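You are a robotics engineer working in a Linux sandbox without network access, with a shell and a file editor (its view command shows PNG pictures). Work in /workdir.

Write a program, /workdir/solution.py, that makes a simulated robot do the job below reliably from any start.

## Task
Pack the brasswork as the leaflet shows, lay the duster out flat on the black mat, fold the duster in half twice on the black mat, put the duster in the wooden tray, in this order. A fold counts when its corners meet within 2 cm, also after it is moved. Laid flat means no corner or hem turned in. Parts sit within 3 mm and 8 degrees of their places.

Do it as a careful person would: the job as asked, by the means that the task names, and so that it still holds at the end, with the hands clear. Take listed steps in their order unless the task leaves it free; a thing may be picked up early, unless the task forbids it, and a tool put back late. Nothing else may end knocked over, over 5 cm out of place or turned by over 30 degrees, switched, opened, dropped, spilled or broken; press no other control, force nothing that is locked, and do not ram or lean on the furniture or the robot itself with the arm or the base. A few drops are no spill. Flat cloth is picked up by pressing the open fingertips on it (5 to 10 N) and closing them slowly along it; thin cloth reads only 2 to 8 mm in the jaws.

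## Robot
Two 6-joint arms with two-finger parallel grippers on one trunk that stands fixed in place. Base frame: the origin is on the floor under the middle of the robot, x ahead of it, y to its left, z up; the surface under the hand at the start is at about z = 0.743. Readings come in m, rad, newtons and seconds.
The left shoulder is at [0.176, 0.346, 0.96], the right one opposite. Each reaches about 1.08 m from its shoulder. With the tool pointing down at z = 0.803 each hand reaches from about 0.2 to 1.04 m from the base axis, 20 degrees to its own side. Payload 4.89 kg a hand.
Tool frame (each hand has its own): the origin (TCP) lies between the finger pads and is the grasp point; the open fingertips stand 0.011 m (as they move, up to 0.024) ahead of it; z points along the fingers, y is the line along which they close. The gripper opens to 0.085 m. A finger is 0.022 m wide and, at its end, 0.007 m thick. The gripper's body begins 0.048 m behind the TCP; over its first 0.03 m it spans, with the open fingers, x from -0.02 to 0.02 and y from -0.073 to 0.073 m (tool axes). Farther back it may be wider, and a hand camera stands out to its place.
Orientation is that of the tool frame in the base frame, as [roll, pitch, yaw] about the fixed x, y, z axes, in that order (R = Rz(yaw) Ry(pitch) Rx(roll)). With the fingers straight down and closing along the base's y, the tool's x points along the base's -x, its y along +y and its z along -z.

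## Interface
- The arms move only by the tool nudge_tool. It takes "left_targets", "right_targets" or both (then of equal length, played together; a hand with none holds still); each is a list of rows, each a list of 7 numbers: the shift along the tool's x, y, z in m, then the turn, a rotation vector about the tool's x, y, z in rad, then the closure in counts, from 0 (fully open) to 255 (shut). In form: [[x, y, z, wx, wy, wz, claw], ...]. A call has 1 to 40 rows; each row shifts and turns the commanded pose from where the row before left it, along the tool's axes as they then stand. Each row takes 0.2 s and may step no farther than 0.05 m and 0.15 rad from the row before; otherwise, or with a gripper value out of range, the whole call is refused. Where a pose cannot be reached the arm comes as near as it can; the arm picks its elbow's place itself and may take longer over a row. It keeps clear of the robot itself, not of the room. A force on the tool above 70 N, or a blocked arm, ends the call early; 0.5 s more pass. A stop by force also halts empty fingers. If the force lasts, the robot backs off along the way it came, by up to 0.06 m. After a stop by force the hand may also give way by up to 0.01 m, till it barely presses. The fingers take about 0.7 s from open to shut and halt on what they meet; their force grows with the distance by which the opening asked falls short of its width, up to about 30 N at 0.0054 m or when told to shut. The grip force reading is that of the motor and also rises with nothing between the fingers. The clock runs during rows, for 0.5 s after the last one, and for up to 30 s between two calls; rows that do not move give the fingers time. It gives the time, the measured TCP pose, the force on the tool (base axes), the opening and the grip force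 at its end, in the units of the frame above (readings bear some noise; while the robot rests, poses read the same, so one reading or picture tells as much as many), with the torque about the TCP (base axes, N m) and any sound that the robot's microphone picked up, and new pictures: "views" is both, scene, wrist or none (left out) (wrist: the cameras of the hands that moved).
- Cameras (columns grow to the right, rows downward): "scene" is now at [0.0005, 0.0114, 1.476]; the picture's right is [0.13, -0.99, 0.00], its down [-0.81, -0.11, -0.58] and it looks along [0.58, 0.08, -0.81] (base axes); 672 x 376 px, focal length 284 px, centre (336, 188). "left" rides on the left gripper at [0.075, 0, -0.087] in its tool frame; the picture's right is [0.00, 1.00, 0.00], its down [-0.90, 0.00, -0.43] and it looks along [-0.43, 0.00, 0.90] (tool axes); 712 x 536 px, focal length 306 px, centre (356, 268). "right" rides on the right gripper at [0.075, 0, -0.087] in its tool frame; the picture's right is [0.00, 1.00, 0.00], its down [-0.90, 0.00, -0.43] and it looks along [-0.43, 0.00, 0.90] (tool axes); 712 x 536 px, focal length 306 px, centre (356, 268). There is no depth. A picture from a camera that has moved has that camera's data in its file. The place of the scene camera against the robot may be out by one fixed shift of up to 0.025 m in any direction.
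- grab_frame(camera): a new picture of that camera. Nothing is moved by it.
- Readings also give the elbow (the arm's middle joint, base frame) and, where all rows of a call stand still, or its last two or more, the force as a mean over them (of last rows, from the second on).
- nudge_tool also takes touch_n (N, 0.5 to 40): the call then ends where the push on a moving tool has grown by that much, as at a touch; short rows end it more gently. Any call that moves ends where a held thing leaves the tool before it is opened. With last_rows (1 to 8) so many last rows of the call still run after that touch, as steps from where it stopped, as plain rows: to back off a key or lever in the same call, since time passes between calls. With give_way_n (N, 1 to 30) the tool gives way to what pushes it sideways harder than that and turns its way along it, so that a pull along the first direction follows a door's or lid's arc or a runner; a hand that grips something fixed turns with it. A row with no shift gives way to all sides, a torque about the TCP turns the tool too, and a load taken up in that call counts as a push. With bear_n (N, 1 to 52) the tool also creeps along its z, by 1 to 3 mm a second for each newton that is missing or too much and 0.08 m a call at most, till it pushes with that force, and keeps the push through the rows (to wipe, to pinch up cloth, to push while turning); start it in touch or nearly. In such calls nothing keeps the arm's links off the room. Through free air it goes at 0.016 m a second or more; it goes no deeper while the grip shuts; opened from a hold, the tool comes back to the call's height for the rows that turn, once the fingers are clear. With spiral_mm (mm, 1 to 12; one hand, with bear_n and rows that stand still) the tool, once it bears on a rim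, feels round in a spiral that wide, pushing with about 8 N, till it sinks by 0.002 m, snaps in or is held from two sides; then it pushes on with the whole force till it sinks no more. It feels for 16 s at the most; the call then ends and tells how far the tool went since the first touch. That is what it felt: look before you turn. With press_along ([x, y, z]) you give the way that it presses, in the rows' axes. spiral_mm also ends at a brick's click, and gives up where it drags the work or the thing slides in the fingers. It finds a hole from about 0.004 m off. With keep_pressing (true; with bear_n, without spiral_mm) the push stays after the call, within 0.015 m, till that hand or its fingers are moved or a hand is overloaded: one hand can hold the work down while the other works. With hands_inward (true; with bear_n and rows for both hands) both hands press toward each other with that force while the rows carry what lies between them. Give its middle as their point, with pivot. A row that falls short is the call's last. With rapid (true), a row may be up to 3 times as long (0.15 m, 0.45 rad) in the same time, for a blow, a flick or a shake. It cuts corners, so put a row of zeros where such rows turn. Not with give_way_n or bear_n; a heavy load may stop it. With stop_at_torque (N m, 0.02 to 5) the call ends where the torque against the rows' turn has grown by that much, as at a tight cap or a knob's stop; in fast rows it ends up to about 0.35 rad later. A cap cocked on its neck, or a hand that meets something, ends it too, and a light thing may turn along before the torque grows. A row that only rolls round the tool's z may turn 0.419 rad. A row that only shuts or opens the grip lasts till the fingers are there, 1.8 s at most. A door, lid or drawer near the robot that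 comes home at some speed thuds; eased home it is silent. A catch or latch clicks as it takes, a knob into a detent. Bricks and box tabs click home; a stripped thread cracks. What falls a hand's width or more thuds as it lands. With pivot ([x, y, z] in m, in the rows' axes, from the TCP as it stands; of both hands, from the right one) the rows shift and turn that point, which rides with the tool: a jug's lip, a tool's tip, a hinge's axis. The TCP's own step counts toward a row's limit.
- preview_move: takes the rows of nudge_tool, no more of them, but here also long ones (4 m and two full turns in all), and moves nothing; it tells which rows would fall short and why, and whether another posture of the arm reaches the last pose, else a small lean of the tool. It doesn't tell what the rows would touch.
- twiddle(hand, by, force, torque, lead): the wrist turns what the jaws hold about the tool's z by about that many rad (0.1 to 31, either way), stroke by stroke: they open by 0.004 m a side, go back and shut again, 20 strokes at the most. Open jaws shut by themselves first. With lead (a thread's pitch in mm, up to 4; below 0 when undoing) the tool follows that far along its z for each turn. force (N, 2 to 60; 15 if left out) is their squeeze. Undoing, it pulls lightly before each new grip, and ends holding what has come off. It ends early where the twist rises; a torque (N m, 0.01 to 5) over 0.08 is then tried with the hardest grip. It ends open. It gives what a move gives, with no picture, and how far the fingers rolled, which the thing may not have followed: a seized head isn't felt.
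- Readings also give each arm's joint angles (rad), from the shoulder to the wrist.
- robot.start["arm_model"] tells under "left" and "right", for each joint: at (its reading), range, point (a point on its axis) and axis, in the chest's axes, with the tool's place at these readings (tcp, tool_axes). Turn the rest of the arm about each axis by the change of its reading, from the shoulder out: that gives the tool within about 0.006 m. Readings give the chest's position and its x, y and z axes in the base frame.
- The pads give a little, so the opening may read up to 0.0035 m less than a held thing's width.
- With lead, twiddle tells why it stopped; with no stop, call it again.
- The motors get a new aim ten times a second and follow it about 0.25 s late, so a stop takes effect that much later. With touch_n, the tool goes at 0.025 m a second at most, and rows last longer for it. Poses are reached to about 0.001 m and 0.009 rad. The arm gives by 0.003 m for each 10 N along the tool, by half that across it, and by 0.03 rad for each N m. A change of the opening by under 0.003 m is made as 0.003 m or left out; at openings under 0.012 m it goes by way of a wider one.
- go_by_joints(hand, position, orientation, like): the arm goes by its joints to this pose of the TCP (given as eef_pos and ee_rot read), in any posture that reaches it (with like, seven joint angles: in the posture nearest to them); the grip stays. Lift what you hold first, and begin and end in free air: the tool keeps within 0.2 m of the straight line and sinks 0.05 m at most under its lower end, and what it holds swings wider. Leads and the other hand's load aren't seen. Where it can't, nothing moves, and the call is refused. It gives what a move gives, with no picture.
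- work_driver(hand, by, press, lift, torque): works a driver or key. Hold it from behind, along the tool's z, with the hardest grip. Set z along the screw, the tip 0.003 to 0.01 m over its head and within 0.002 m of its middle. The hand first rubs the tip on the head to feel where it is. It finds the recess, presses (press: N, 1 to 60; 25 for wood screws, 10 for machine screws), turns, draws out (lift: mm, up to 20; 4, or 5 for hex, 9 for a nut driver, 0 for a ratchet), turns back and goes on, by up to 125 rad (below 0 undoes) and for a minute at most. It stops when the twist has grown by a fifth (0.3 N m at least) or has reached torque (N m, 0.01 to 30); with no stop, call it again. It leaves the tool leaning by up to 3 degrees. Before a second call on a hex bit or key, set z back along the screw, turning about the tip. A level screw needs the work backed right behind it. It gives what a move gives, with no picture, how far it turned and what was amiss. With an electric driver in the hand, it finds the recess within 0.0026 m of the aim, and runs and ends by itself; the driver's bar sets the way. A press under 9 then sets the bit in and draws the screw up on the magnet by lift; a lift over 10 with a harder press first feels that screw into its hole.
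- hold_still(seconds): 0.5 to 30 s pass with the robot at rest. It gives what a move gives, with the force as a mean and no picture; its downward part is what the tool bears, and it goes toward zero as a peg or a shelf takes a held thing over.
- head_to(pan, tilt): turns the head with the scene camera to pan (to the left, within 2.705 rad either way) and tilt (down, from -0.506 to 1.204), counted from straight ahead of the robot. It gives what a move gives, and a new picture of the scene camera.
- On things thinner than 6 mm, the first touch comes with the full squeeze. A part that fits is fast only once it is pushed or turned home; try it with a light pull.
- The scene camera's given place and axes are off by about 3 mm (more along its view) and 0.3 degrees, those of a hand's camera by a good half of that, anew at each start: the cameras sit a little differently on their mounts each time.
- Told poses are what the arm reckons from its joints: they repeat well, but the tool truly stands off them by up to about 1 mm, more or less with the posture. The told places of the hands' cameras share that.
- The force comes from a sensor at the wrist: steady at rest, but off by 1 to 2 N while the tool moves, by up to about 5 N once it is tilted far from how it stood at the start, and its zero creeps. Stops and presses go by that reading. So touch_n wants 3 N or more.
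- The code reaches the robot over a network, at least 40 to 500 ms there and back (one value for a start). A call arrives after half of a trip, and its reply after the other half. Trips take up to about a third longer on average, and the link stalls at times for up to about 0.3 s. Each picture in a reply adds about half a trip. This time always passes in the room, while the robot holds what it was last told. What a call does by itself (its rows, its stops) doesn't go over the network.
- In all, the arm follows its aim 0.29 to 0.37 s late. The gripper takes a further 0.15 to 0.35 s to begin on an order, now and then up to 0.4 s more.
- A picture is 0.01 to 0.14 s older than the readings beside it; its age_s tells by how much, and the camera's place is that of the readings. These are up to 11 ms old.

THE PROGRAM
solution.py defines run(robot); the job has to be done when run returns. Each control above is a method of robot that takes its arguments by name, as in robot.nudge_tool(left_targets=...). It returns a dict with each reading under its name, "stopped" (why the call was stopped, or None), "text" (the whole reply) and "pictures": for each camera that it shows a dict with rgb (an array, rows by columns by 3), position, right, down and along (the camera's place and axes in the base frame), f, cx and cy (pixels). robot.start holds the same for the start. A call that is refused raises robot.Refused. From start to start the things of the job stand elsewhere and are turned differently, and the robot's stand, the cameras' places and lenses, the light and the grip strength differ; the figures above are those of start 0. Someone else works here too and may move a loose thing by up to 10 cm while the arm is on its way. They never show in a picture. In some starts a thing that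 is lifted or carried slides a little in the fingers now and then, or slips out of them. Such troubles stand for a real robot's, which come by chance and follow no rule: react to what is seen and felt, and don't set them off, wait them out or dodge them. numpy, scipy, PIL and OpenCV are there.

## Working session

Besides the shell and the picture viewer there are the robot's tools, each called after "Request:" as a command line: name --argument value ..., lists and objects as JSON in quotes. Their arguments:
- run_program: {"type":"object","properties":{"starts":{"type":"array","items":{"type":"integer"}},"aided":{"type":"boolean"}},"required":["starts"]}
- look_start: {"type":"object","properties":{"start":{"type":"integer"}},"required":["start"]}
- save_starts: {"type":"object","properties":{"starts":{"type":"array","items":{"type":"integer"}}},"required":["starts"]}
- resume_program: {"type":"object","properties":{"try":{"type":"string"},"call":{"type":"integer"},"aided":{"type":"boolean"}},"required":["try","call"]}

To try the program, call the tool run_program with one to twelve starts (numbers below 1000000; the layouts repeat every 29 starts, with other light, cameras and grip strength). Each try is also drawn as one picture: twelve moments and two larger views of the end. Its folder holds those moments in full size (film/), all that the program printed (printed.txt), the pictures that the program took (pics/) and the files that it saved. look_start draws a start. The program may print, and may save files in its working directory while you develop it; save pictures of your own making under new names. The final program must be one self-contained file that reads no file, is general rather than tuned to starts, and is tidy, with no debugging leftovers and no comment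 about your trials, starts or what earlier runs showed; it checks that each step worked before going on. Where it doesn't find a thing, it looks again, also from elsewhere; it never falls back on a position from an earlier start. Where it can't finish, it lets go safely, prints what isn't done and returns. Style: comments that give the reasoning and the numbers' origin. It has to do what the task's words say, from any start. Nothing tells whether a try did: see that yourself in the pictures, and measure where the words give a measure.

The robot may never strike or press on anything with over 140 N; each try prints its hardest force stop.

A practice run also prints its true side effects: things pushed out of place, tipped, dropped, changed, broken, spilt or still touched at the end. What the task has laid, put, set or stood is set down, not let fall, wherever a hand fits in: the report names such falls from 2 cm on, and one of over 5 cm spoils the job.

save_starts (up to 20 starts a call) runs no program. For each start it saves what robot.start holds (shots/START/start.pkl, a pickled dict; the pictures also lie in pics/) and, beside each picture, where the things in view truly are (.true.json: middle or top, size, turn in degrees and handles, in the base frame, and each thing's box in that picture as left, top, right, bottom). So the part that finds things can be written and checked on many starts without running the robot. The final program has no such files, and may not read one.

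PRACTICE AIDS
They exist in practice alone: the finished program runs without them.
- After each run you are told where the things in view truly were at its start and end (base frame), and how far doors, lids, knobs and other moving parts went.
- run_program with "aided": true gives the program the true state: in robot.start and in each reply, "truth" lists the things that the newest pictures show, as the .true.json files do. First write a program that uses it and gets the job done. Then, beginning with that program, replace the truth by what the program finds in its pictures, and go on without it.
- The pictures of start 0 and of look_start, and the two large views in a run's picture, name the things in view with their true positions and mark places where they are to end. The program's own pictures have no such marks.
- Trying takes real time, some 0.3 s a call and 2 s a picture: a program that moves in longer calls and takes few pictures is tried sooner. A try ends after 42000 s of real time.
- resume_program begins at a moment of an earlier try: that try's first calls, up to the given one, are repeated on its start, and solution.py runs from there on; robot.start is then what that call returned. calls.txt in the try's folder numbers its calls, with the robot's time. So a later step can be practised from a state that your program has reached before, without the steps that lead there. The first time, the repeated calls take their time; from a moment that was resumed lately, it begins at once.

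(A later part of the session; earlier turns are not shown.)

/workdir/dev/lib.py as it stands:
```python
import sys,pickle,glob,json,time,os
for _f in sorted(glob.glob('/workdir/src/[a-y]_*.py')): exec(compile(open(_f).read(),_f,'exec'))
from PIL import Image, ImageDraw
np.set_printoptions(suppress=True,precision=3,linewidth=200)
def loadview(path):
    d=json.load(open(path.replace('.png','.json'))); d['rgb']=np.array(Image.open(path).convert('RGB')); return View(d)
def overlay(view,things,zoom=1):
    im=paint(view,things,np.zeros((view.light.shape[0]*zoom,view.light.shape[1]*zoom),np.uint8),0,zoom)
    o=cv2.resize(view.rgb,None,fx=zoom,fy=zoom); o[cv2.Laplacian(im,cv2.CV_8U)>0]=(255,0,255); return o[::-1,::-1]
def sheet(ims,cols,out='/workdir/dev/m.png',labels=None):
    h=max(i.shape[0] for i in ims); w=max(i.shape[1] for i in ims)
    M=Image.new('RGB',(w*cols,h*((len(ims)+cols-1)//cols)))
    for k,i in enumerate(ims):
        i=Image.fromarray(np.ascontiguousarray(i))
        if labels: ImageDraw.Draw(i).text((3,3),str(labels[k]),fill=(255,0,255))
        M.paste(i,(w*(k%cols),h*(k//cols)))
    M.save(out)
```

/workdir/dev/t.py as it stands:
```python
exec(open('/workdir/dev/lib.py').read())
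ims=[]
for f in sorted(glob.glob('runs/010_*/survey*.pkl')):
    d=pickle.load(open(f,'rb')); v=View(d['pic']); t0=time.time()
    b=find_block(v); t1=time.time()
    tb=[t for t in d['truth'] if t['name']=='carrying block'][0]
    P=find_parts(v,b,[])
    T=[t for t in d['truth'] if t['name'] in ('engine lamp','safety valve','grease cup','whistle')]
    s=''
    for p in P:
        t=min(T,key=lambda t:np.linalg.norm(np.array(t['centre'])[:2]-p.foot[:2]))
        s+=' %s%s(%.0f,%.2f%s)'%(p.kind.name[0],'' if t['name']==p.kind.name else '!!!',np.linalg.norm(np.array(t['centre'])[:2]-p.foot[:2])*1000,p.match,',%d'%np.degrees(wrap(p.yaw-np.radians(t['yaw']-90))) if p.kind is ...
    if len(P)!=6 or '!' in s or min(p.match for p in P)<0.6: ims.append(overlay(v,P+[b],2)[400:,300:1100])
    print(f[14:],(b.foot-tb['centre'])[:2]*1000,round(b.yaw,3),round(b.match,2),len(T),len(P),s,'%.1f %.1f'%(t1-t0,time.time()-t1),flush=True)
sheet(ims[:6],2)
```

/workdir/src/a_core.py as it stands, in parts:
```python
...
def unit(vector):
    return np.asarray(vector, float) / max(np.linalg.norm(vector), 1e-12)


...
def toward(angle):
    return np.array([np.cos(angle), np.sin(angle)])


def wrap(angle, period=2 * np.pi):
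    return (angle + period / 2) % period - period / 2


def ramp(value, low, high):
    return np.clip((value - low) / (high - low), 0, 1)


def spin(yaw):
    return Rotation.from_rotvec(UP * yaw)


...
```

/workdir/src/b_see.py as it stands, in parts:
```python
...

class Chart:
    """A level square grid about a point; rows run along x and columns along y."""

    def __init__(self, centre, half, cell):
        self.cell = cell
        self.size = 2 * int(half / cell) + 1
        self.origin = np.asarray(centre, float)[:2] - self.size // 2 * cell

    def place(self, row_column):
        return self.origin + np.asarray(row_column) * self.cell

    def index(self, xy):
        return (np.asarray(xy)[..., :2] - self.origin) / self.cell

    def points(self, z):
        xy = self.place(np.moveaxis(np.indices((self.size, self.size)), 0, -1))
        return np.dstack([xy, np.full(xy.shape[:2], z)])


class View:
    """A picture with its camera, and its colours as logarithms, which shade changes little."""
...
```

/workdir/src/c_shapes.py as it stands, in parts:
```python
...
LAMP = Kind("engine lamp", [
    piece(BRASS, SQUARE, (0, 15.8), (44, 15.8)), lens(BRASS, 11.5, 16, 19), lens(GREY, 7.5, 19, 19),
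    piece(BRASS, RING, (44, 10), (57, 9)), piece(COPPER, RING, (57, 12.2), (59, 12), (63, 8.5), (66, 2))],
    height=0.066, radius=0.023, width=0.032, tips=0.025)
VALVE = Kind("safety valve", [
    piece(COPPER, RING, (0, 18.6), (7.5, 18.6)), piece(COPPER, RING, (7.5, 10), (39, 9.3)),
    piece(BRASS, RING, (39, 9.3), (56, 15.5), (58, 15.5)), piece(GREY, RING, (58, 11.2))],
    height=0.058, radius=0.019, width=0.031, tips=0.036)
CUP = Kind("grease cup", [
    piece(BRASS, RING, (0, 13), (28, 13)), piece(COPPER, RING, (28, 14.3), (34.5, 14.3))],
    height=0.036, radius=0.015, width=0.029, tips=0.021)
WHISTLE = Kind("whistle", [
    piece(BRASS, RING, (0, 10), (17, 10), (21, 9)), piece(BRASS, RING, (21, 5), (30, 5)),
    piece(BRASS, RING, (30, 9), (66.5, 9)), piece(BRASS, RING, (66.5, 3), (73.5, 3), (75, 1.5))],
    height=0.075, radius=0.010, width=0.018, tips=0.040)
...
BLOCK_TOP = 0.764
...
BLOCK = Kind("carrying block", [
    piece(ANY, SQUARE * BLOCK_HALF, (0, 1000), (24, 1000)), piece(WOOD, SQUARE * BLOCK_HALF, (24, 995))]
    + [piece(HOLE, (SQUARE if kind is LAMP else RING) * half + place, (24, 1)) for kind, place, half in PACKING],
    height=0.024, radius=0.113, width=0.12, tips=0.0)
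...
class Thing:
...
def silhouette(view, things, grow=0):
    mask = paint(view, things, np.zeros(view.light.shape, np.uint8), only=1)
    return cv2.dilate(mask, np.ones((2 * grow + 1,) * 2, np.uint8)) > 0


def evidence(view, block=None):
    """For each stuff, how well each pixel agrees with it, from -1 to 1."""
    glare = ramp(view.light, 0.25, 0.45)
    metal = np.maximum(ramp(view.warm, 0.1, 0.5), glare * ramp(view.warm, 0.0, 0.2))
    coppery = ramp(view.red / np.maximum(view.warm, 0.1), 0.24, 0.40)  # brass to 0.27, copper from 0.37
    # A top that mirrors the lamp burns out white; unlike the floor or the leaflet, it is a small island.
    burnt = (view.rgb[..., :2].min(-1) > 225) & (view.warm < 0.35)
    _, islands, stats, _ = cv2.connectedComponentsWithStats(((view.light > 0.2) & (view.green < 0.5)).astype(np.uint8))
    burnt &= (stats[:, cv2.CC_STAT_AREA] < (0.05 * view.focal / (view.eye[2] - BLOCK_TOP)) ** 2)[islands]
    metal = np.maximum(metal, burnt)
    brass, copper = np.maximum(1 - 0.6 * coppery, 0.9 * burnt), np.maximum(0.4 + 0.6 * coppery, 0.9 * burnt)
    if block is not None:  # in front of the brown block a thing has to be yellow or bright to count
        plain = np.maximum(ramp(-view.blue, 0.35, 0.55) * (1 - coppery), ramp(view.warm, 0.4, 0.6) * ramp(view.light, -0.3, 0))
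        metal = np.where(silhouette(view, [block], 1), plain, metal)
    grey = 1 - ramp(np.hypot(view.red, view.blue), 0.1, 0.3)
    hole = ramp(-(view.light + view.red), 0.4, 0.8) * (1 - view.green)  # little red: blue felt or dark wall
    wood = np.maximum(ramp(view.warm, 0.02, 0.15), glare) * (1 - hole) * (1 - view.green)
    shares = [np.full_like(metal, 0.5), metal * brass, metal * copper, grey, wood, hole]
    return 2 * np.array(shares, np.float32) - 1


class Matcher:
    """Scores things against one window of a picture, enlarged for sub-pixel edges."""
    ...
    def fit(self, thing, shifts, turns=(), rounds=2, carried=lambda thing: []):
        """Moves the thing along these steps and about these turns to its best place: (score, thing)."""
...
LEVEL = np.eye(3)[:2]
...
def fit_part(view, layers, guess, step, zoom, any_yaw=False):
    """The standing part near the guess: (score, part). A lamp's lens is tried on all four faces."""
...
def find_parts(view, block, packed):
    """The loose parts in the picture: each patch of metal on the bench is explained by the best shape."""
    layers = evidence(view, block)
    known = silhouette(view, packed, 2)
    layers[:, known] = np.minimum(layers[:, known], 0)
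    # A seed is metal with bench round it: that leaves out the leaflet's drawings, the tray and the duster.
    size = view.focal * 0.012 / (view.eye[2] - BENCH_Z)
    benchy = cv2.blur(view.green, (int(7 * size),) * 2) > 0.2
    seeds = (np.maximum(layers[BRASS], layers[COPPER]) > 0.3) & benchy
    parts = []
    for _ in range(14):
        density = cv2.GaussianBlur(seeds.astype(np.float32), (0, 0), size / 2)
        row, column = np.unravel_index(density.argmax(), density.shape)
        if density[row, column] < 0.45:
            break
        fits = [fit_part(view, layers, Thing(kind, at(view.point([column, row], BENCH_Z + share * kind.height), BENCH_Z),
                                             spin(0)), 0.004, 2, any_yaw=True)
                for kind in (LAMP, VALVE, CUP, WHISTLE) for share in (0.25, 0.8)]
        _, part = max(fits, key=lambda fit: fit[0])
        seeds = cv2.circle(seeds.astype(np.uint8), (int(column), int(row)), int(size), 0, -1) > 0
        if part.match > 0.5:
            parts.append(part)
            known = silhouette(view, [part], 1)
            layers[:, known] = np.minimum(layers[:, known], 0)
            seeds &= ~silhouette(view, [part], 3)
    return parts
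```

View /workdir/dev/m.png

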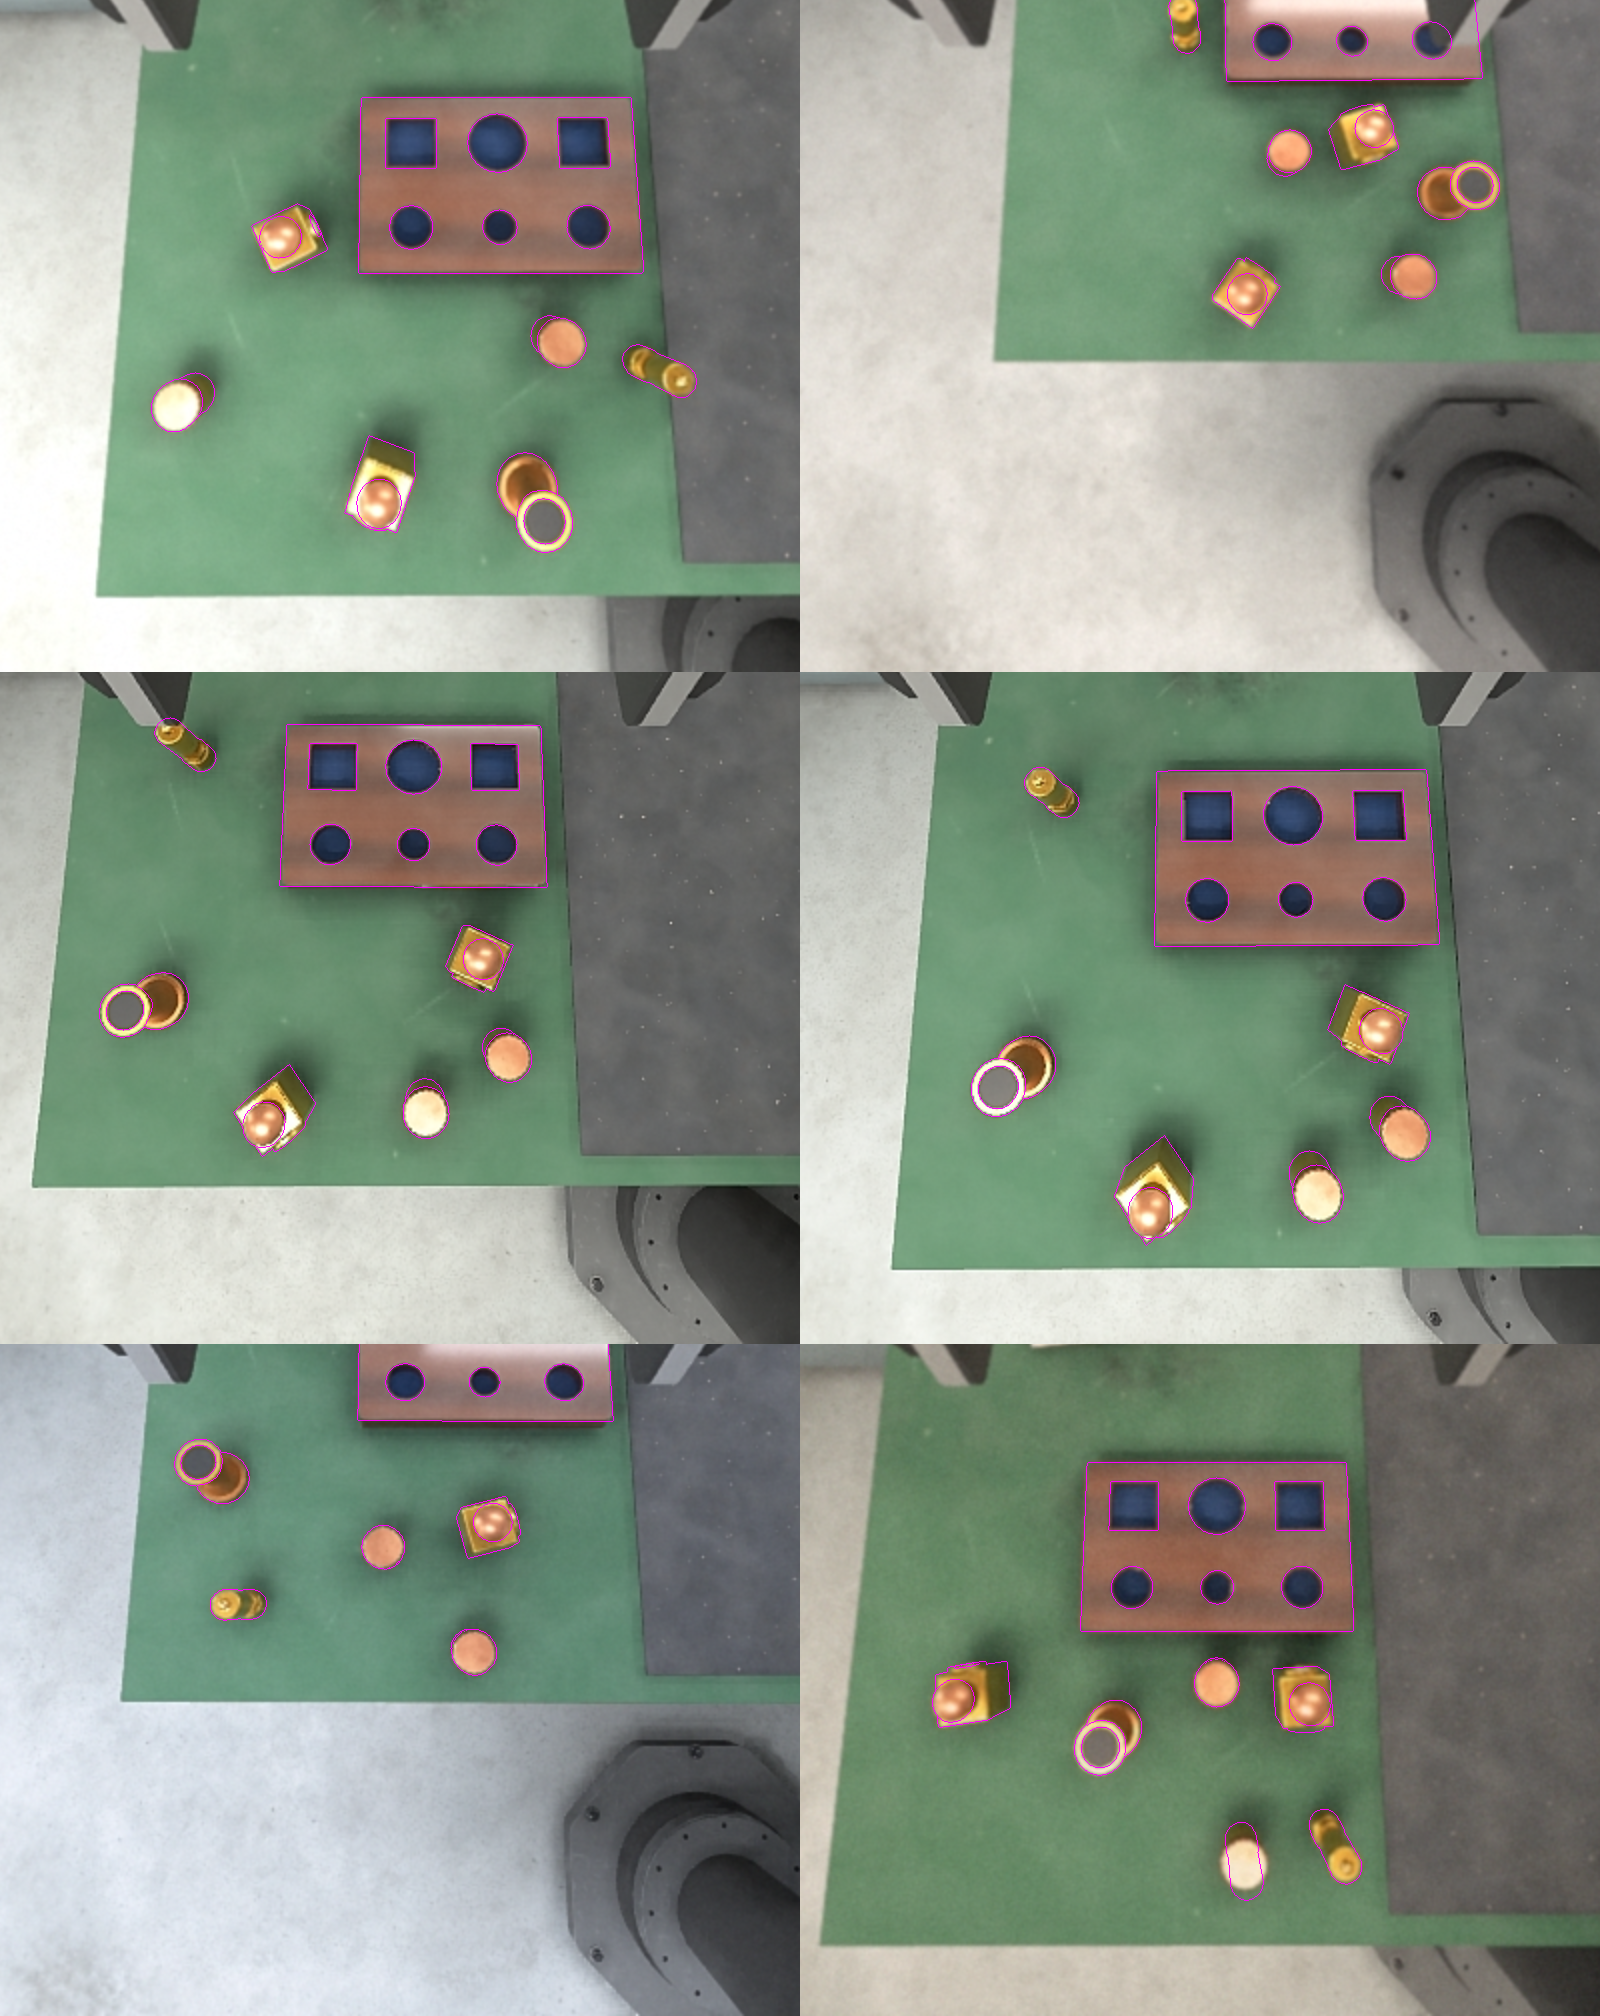

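```bash
cd /workdir; python - <<'E'
s=open('src/c_shapes.py').read()
a=s.index("    # A top that mirrors"); b=s.index("    if block is not None:  # in front")
s=s[:a]+'''    # A top that mirrors the light burns out and loses its hue; unlike the floor, it is a small island.
    burnt = ramp(view.rgb[..., 0], 205, 230) * ramp(view.rgb[..., 1], 180, 205) * (1 - ramp(view.warm, 0.45, 0.7))
    _, islands, stats, _ = cv2.connectedComponentsWithStats(((view.light > 0.2) & (view.green < 0.5)).astype(np.uint8))
    burnt *= (stats[:, cv2.CC_STAT_AREA] < (0.05 * view.focal / (view.eye[2] - BLOCK_TOP)) ** 2)[islands]
    metal = np.maximum(metal, burnt)
    brass, copper = np.maximum(1 - 0.6 * coppery, 0.9 * burnt), np.maximum(0.4 + 0.6 * coppery, 0.9 * burnt)
'''+s[b:]
s=s.replace("    parts = []\n    for _ in range(14):","    seeds[FINGER_ROW:] = False\n    parts = []\n    for _ in range(14):")
s=s.replace("        if part.match > 0.5:\n","        border = silhouette(view, [part], 6) & ~silhouette(view, [part], 2)\n        if part.match > 0.5 and view.green[border].mean() > 0.3:\n")
open('src/c_shapes.py','w').write(s)
s=open('src/b_see.py').read()
s=s.replace('''class Chart:''','''FINGER_ROW = 312  # below this row of a wrist picture the open fingers hide much


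class Chart:''',1)
open('src/b_see.py','w').write(s)
E
python dev/t.py | cut -c1-150
cat > dev/t2.py <<'E'
exec(open('/workdir/dev/lib.py').read())
K={k.name:k for k in (LAMP,VALVE,CUP,WHISTLE)}
for s in range(30,42):
    A=[];y=[];out=''
    for k in range(3):
        d=pickle.load(open(f'runs/010_start{s}/block{k}.pkl','rb')); v=View(d['pic'])
        tb=np.array([t for t in d['truth'] if t['name']=='carrying block'][0]['centre'])
        g=Thing(BLOCK,at(tb,BENCH_Z),spin(0)); t0=time.time()
        _,b=Matcher(v,evidence(v),g,0.012,2).fit(g,0.002*np.vstack([LEVEL,unit(g.middle-v.eye)]),[0.01*UP])
        out+=' %s %.4f %.2f'%((b.foot-g.foot)*1000,b.yaw,b.match)
        A.append(np.c_[np.eye(3)[:,:2],-d['rot']]); y.append(b.foot-g.foot)
    x,*_=np.linalg.lstsq(np.vstack(A),np.hstack(y),rcond=None)
    print(s,out,'|',x*1000,'res',np.abs(np.vstack(A)@x-np.hstack(y)).max().round(5)*1000,'%.1f'%(time.time()-t0))
    o=''
    for k in range(6):
        d=pickle.load(open(f'runs/010_start{s}/part{k}.pkl','rb')); v=View(d['pic'],d['rot']@x[2:])
        t=min([t for t in d['truth'] if 'centre' in t],key=lambda t:np.linalg.norm(np.array(t['centre'])[:2]-d['tcp'][:2]))
        yaw=np.radians(t['yaw']-90); c=np.array(t['centre'])[:2]-(0.0015*toward(yaw) if t['name']=='engine lamp' else 0)
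        _,p=fit_part(v,evidence(v,g),Thing(K[t['name']],at(c+[0.003,-0.002],BENCH_Z),spin(yaw+0.1)),0.002,3)
        o+=' %s%s%.2f'%(t['name'][0],np.round((p.foot[:2]-c-x[:2])*1000,1),p.match)+(' %.1f'%np.degrees(wrap(p.yaw-yaw)) if p.kind is LAMP else '')
    print('     ',o)
E
python dev/t2.py
```

```text
30/survey.pkl [-1.863  1.433] 0.001 0.86 6 6  e(2,0.80,0) g(2,0.79) g(1,0.84) e(3,0.84,87) w(1,0.84) s(1,0.62) 0.2 1.2
30/survey2.pkl [-0.849  0.487] 0.001 0.91 6 6  e(1,0.82,0) e(2,0.75,-1) s(1,0.75) g(0,0.83) g(1,0.62) w(0,0.82) 0.2 1.4
31/survey.pkl [-3.366  0.452] -0.005 0.76 6 6  e(1,0.84,1) e(2,0.77,-1) g(2,0.83) g(3,0.89) s(2,0.66) w(1,0.89) 0.2 1.3
31/survey2.pkl [-0.247 -0.328] 0.002 0.9 6 6  e(1,0.82,0) e(1,0.78,-2) g(1,0.83) g(1,0.89) s(0,0.67) w(0,0.88) 0.2 1.6
32/survey.pkl [-1.498  1.47 ] 0.01 0.6 6 5  e(1,0.84,177) e(2,0.83,0) s(0,0.72) g(0,0.83) g(0,0.87) 0.1 1.6
32/survey2.pkl [-1.002  1.075] 0.001 0.89 6 6  e(1,0.82,0) e(2,0.75,0) s(0,0.74) g(1,0.83) g(0,0.87) w(1,0.88) 0.3 2.6
33/survey.pkl [1.508 0.573] -0.004 0.89 6 6  e(2,0.83,0) e(5,0.83,1) g(3,0.76) g(4,0.93) s(3,0.71) w(2,0.84) 0.3 2.4
33/survey2.pkl [2.697 1.303] -0.002 0.91 6 6  e(5,0.77,0) e(2,0.75,0) s(4,0.77) g(3,0.72) g(3,0.83) w(3,0.76) 0.3 1.7
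34/survey.pkl [0.489 0.587] 0.002 0.89 6 7  e(1,0.77,0) e(3,0.77,-179) s(2,0.77) g(1,0.89) g(1,0.90) w(2,0.82) e!!!(486,0.58,-10) 0.1 1.4
34/survey2.pkl [0.803 0.754] -0.003 0.94 6 6  e(2,0.82,0) e(1,0.87,-1) s(1,0.72) g(1,0.81) g(1,0.76) w(1,0.91) 0.2 1.7
35/survey.pkl [-1.416  3.864] -0.004 0.92 6 6  e(2,0.83,0) e(4,0.86,-1) s(3,0.72) g(3,0.63) g(3,0.78) w(5,0.75) 0.1 1.4
35/survey2.pkl [-0.839  4.299] 0.006 0.93 6 7  e(4,0.85,0) e(3,0.83,1) g(4,0.66) g(3,0.79) s(2,0.75) e!!!(333,0.81,-139) w(5,0.86) 0.1 1.8
36/survey.pkl [ 2.437 -0.209] 0.001 0.9 6 5  e(3,0.79,0) s(3,0.73) g(3,0.87) g(3,0.88) w(3,0.84) 0.2 1.6
36/survey2.pkl [ 2.159 -0.078] 0.001 0.93 6 6  e(2,0.84,0) e(4,0.81,0) g(3,0.69) s(3,0.74) g(3,0.65) w(3,0.84) 0.2 1.5
37/survey.pkl [-1.135  0.702] 0.0 0.84 6 6  e(2,0.85,0) e(1,0.83,0) s(1,0.75) g(1,0.88) g(1,0.92) w(2,0.89) 0.1 1.3
37/survey2.pkl [-0.741  0.461] 0.003 0.95 6 6  e(3,0.88,0) e(1,0.86,1) g(2,0.68) s(2,0.78) g(2,0.90) w(3,0.89) 0.2 1.6
38/survey.pkl [-0.872 -0.566] 0.0 0.9 6 6  e(3,0.79,0) e(2,0.77,179) g(1,0.88) g(2,0.61) w(3,0.89) s(1,0.70) 0.2 1.6
38/survey2.pkl [-0.798 -0.151] 0.002 0.89 6 7  e(3,0.81,-88) e(3,0.77,0) g(2,0.66) g(2,0.83) e!!!(326,0.91,-72) w(3,0.87) s(2,0.76) 0.3 1.5
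39/survey.pkl [-4.016  1.978] -0.006 0.78 6 6  e(3,0.79,0) e(2,0.75,-1) g(3,0.79) s(3,0.74) g(3,0.86) w(2,0.88) 0.1 1.2
39/survey2.pkl [-2.798  1.664] 0.001 0.93 6 7  e(3,0.84,1) e(2,0.83,2) g(2,0.79) g(3,0.67) s(2,0.76) w(2,0.89) e!!!(325,0.55,-80) 0.1 1.7
40/survey.pkl [-0.674  0.492] 0.003 0.85 6 6  e(1,0.79,179) e(1,0.72,-179) g(1,0.94) s(1,0.69) g(1,0.88) w(2,0.82) 0.2 1.2
40/survey2.pkl [ 0.707 -0.994] 0.001 0.9 6 6  s(2,0.77) e(1,0.71,-179) e(2,0.80,0) g(2,0.85) g(2,0.70) w(2,0.82) 0.2 1.6
41/survey.pkl [-0.755 -0.597] -0.001 0.87 6 5  e(2,0.84,-3) g(1,0.83) g(1,0.94) w(1,0.83) s(2,0.65) 0.2 1.0
41/survey2.pkl [-0.238 -1.325] 0.003 0.9 6 6  e(3,0.81,1) e(1,0.77,-3) s(2,0.74) g(2,0.81) g(2,0.59) w(1,0.90) 0.2 1.8
30  [-0.304  0.513 -0.364] 0.0033 0.94 [ 0.64  -0.133 -0.722] 0.0023 0.96 [ 0.212  1.08  -0.444] 0.0009 0.95 | [ 0.429  0.547 -0.646  0.156 -0.511] res 0.21000000000000002 0.3
       e[ 0.6 -0.1]0.85 0.1 s[-0.2  0.4]0.86 e[1.  0.2]0.88 -0.0 g[ 0.5 -0.4]0.76 w[1.1 0. ]0.88 g[0.4 1.3]0.86
31  [-0.849 -0.707 -0.585] 0.0013 0.94 [ 0.775  0.273 -0.658] -0.0011 0.95 [-0.894  0.516 -0.336] -0.0002 0.94 | [-0.216  0.37  -0.283  0.913 -0.528] res 0.35 0.2
       e[ 1.2 -0.2]0.86 0.7 s[0.4 0.7]0.89 e[-0.4  0.2]0.91 0.1 g[0.6 0.3]0.87 w[ 0.4 -0.5]0.86 g[0.7 1.2]0.90
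32  [-0.63   0.216  0.25 ] 0.0015 0.94 [-0.445 -0.21  -0.454] 0.0018 0.95 [-0.089  0.364 -0.422] -0.0015 0.94 | [-0.27   0.058 -0.309 -0.172 -0.209] res 0.46 0.3
       e[ 0.7 -0.4]0.88 -0.5 s[0.1 0. ]0.86 e[1.  1.2]0.80 -0.4 g[ 1. -0.]0.83 w[ 1.1 -0.7]0.95 g[0.7 0.8]0.90
33  [ 1.727 -0.064 -0.094] -0.0001 0.95 [-0.502  1.088 -0.598] -0.0004 0.97 [ 0.712 -2.988 -0.717] -0.0027 0.96 | [-0.105 -0.916  1.976 -0.688 -0.47 ] res 0.37 0.3
       e[ 1.2 -0.5]0.91 0.2 s[ 0.3 -0.2]0.84 e[0.9 0.3]0.86 0.6 g[0.6 0.2]0.87 w[ 0.5 -0.2]0.89 g[1.2 0.4]0.88
34  [0.106 0.611 1.315] -0.0010 0.96 [-0.303  0.598  0.843] -0.0004 0.97 [0.404 0.056 0.8  ] -0.0003 0.96 | [-0.016  0.293  0.225 -0.34   0.987] res 0.33 0.2
       e[ 0.3 -0.4]0.87 -0.1 s[ 0.1 -0.1]0.90 e[0.9 0.2]0.88 0.4 g[ 0.4 -0.6]0.86 w[0.3 0. ]0.92 g[0.3 0.7]0.86
35  [-1.327  2.821 -1.403] 0.0041 0.96 [-1.901 -0.109 -1.632] 0.0022 0.97 [ 1.603  1.763 -1.828] 0.0042 0.96 | [-0.161  0.795 -1.008 -1.838 -1.626] res 0.22 0.3
       e[-0.  -0.8]0.91 -0.1 s[ 0.1 -0.9]0.90 e[0.5 0.4]0.89 1.2 g[ 0.7 -0.5]0.86 w[0.5 0.5]0.93 g[0.8 0.5]0.83
36  [1.71  0.408 0.574] -0.0005 0.96 [ 0.825  1.966 -0.094] -0.0012 0.97 [ 0.556 -1.266 -0.407] -0.0020 0.97 | [0.465 0.404 1.501 0.09  0.028] res 0.54 0.3
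       e[ 0.1 -0.7]0.85 0.6 s[-0.   0.3]0.90 e[0.9 0.8]0.89 -0.1 g[ 0.7 -0.6]0.89 w[0.5 0.2]0.89 g[1.1 1. ]0.87
37  [-1.784 -0.399  1.974] 0.0025 0.97 [ 0.132 -1.151  1.778] 0.0027 0.97 [-1.056  1.463  1.813] 0.0015 0.96 | [-0.391  0.199 -1.336  0.597  1.855] res 0.12000000000000001 0.4
       e[-0.1 -0.3]0.90 0.1 s[ 0.  -0.1]0.87 e[0.5 0.1]0.90 1.0 g[ 0.1 -0.2]0.87 w[0.5 0. ]0.92 g[1.  0.5]0.87
38  [-1.144 -0.274  2.505] 0.0007 0.93 [-0.379 -0.958  1.343] -0.0019 0.95 [-0.185  0.394  1.719] -0.0036 0.94 | [-0.289 -0.306 -0.732 -0.073  1.857] res 0.65 0.4
       e[ 0.4 -0.5]0.85 0.4 s[ 0.6 -0.4]0.87 e[1.7 0.6]0.86 0.6 g[ 1.5 -1.1]0.77 w[0.8 0.2]0.88 g[1.  0.7]0.87
39  [-1.888  1.048 -1.227] 0.0005 0.95 [-0.495 -0.885 -1.976] 0.0008 0.97 [-0.192  2.45  -1.658] -0.0014 0.96 | [-0.225  0.8   -1.668 -0.183 -1.621] res 0.39 0.3
       e[ 0.8 -1. ]0.88 0.6 s[-0.1 -0.4]0.89 e[0.2 0.3]0.86 0.3 g[ 0.9 -1. ]0.89 w[ 1.3 -0.6]0.94 g[1.1 0.7]0.86
40  [-0.127 -0.704  0.666] 0.0062 0.94 [ 0.007 -0.137 -0.158] 0.0043 0.96 [-0.032 -0.891  0.299] 0.0023 0.94 | [-0.151 -0.554  0.265  0.061  0.27 ] res 0.43 0.4
       e[0.9 0.1]0.91 1.5 s[-0.1  0.8]0.88 e[1.3 0.2]0.84 -1.0 g[ 0.8 -0.4]0.79 w[0.3 0.2]0.86 g[0.7 1.2]0.87
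41  [ 0.692 -1.005  0.082] 0.0024 0.94 [ 1.161  0.446 -0.734] 0.0035 0.95 [-0.835 -0.987 -0.586] 0.0020 0.95 | [ 0.081 -0.155  0.686  0.954 -0.408] res 0.49 0.3
       e[-0.   0.4]0.92 0.4 s[0.7 0.3]0.84 e[ 0.1 -0.1]0.83 0.7 g[1. 0.]0.82 w[0.6 0. ]0.85 g[0.5 0.4]0.86
```

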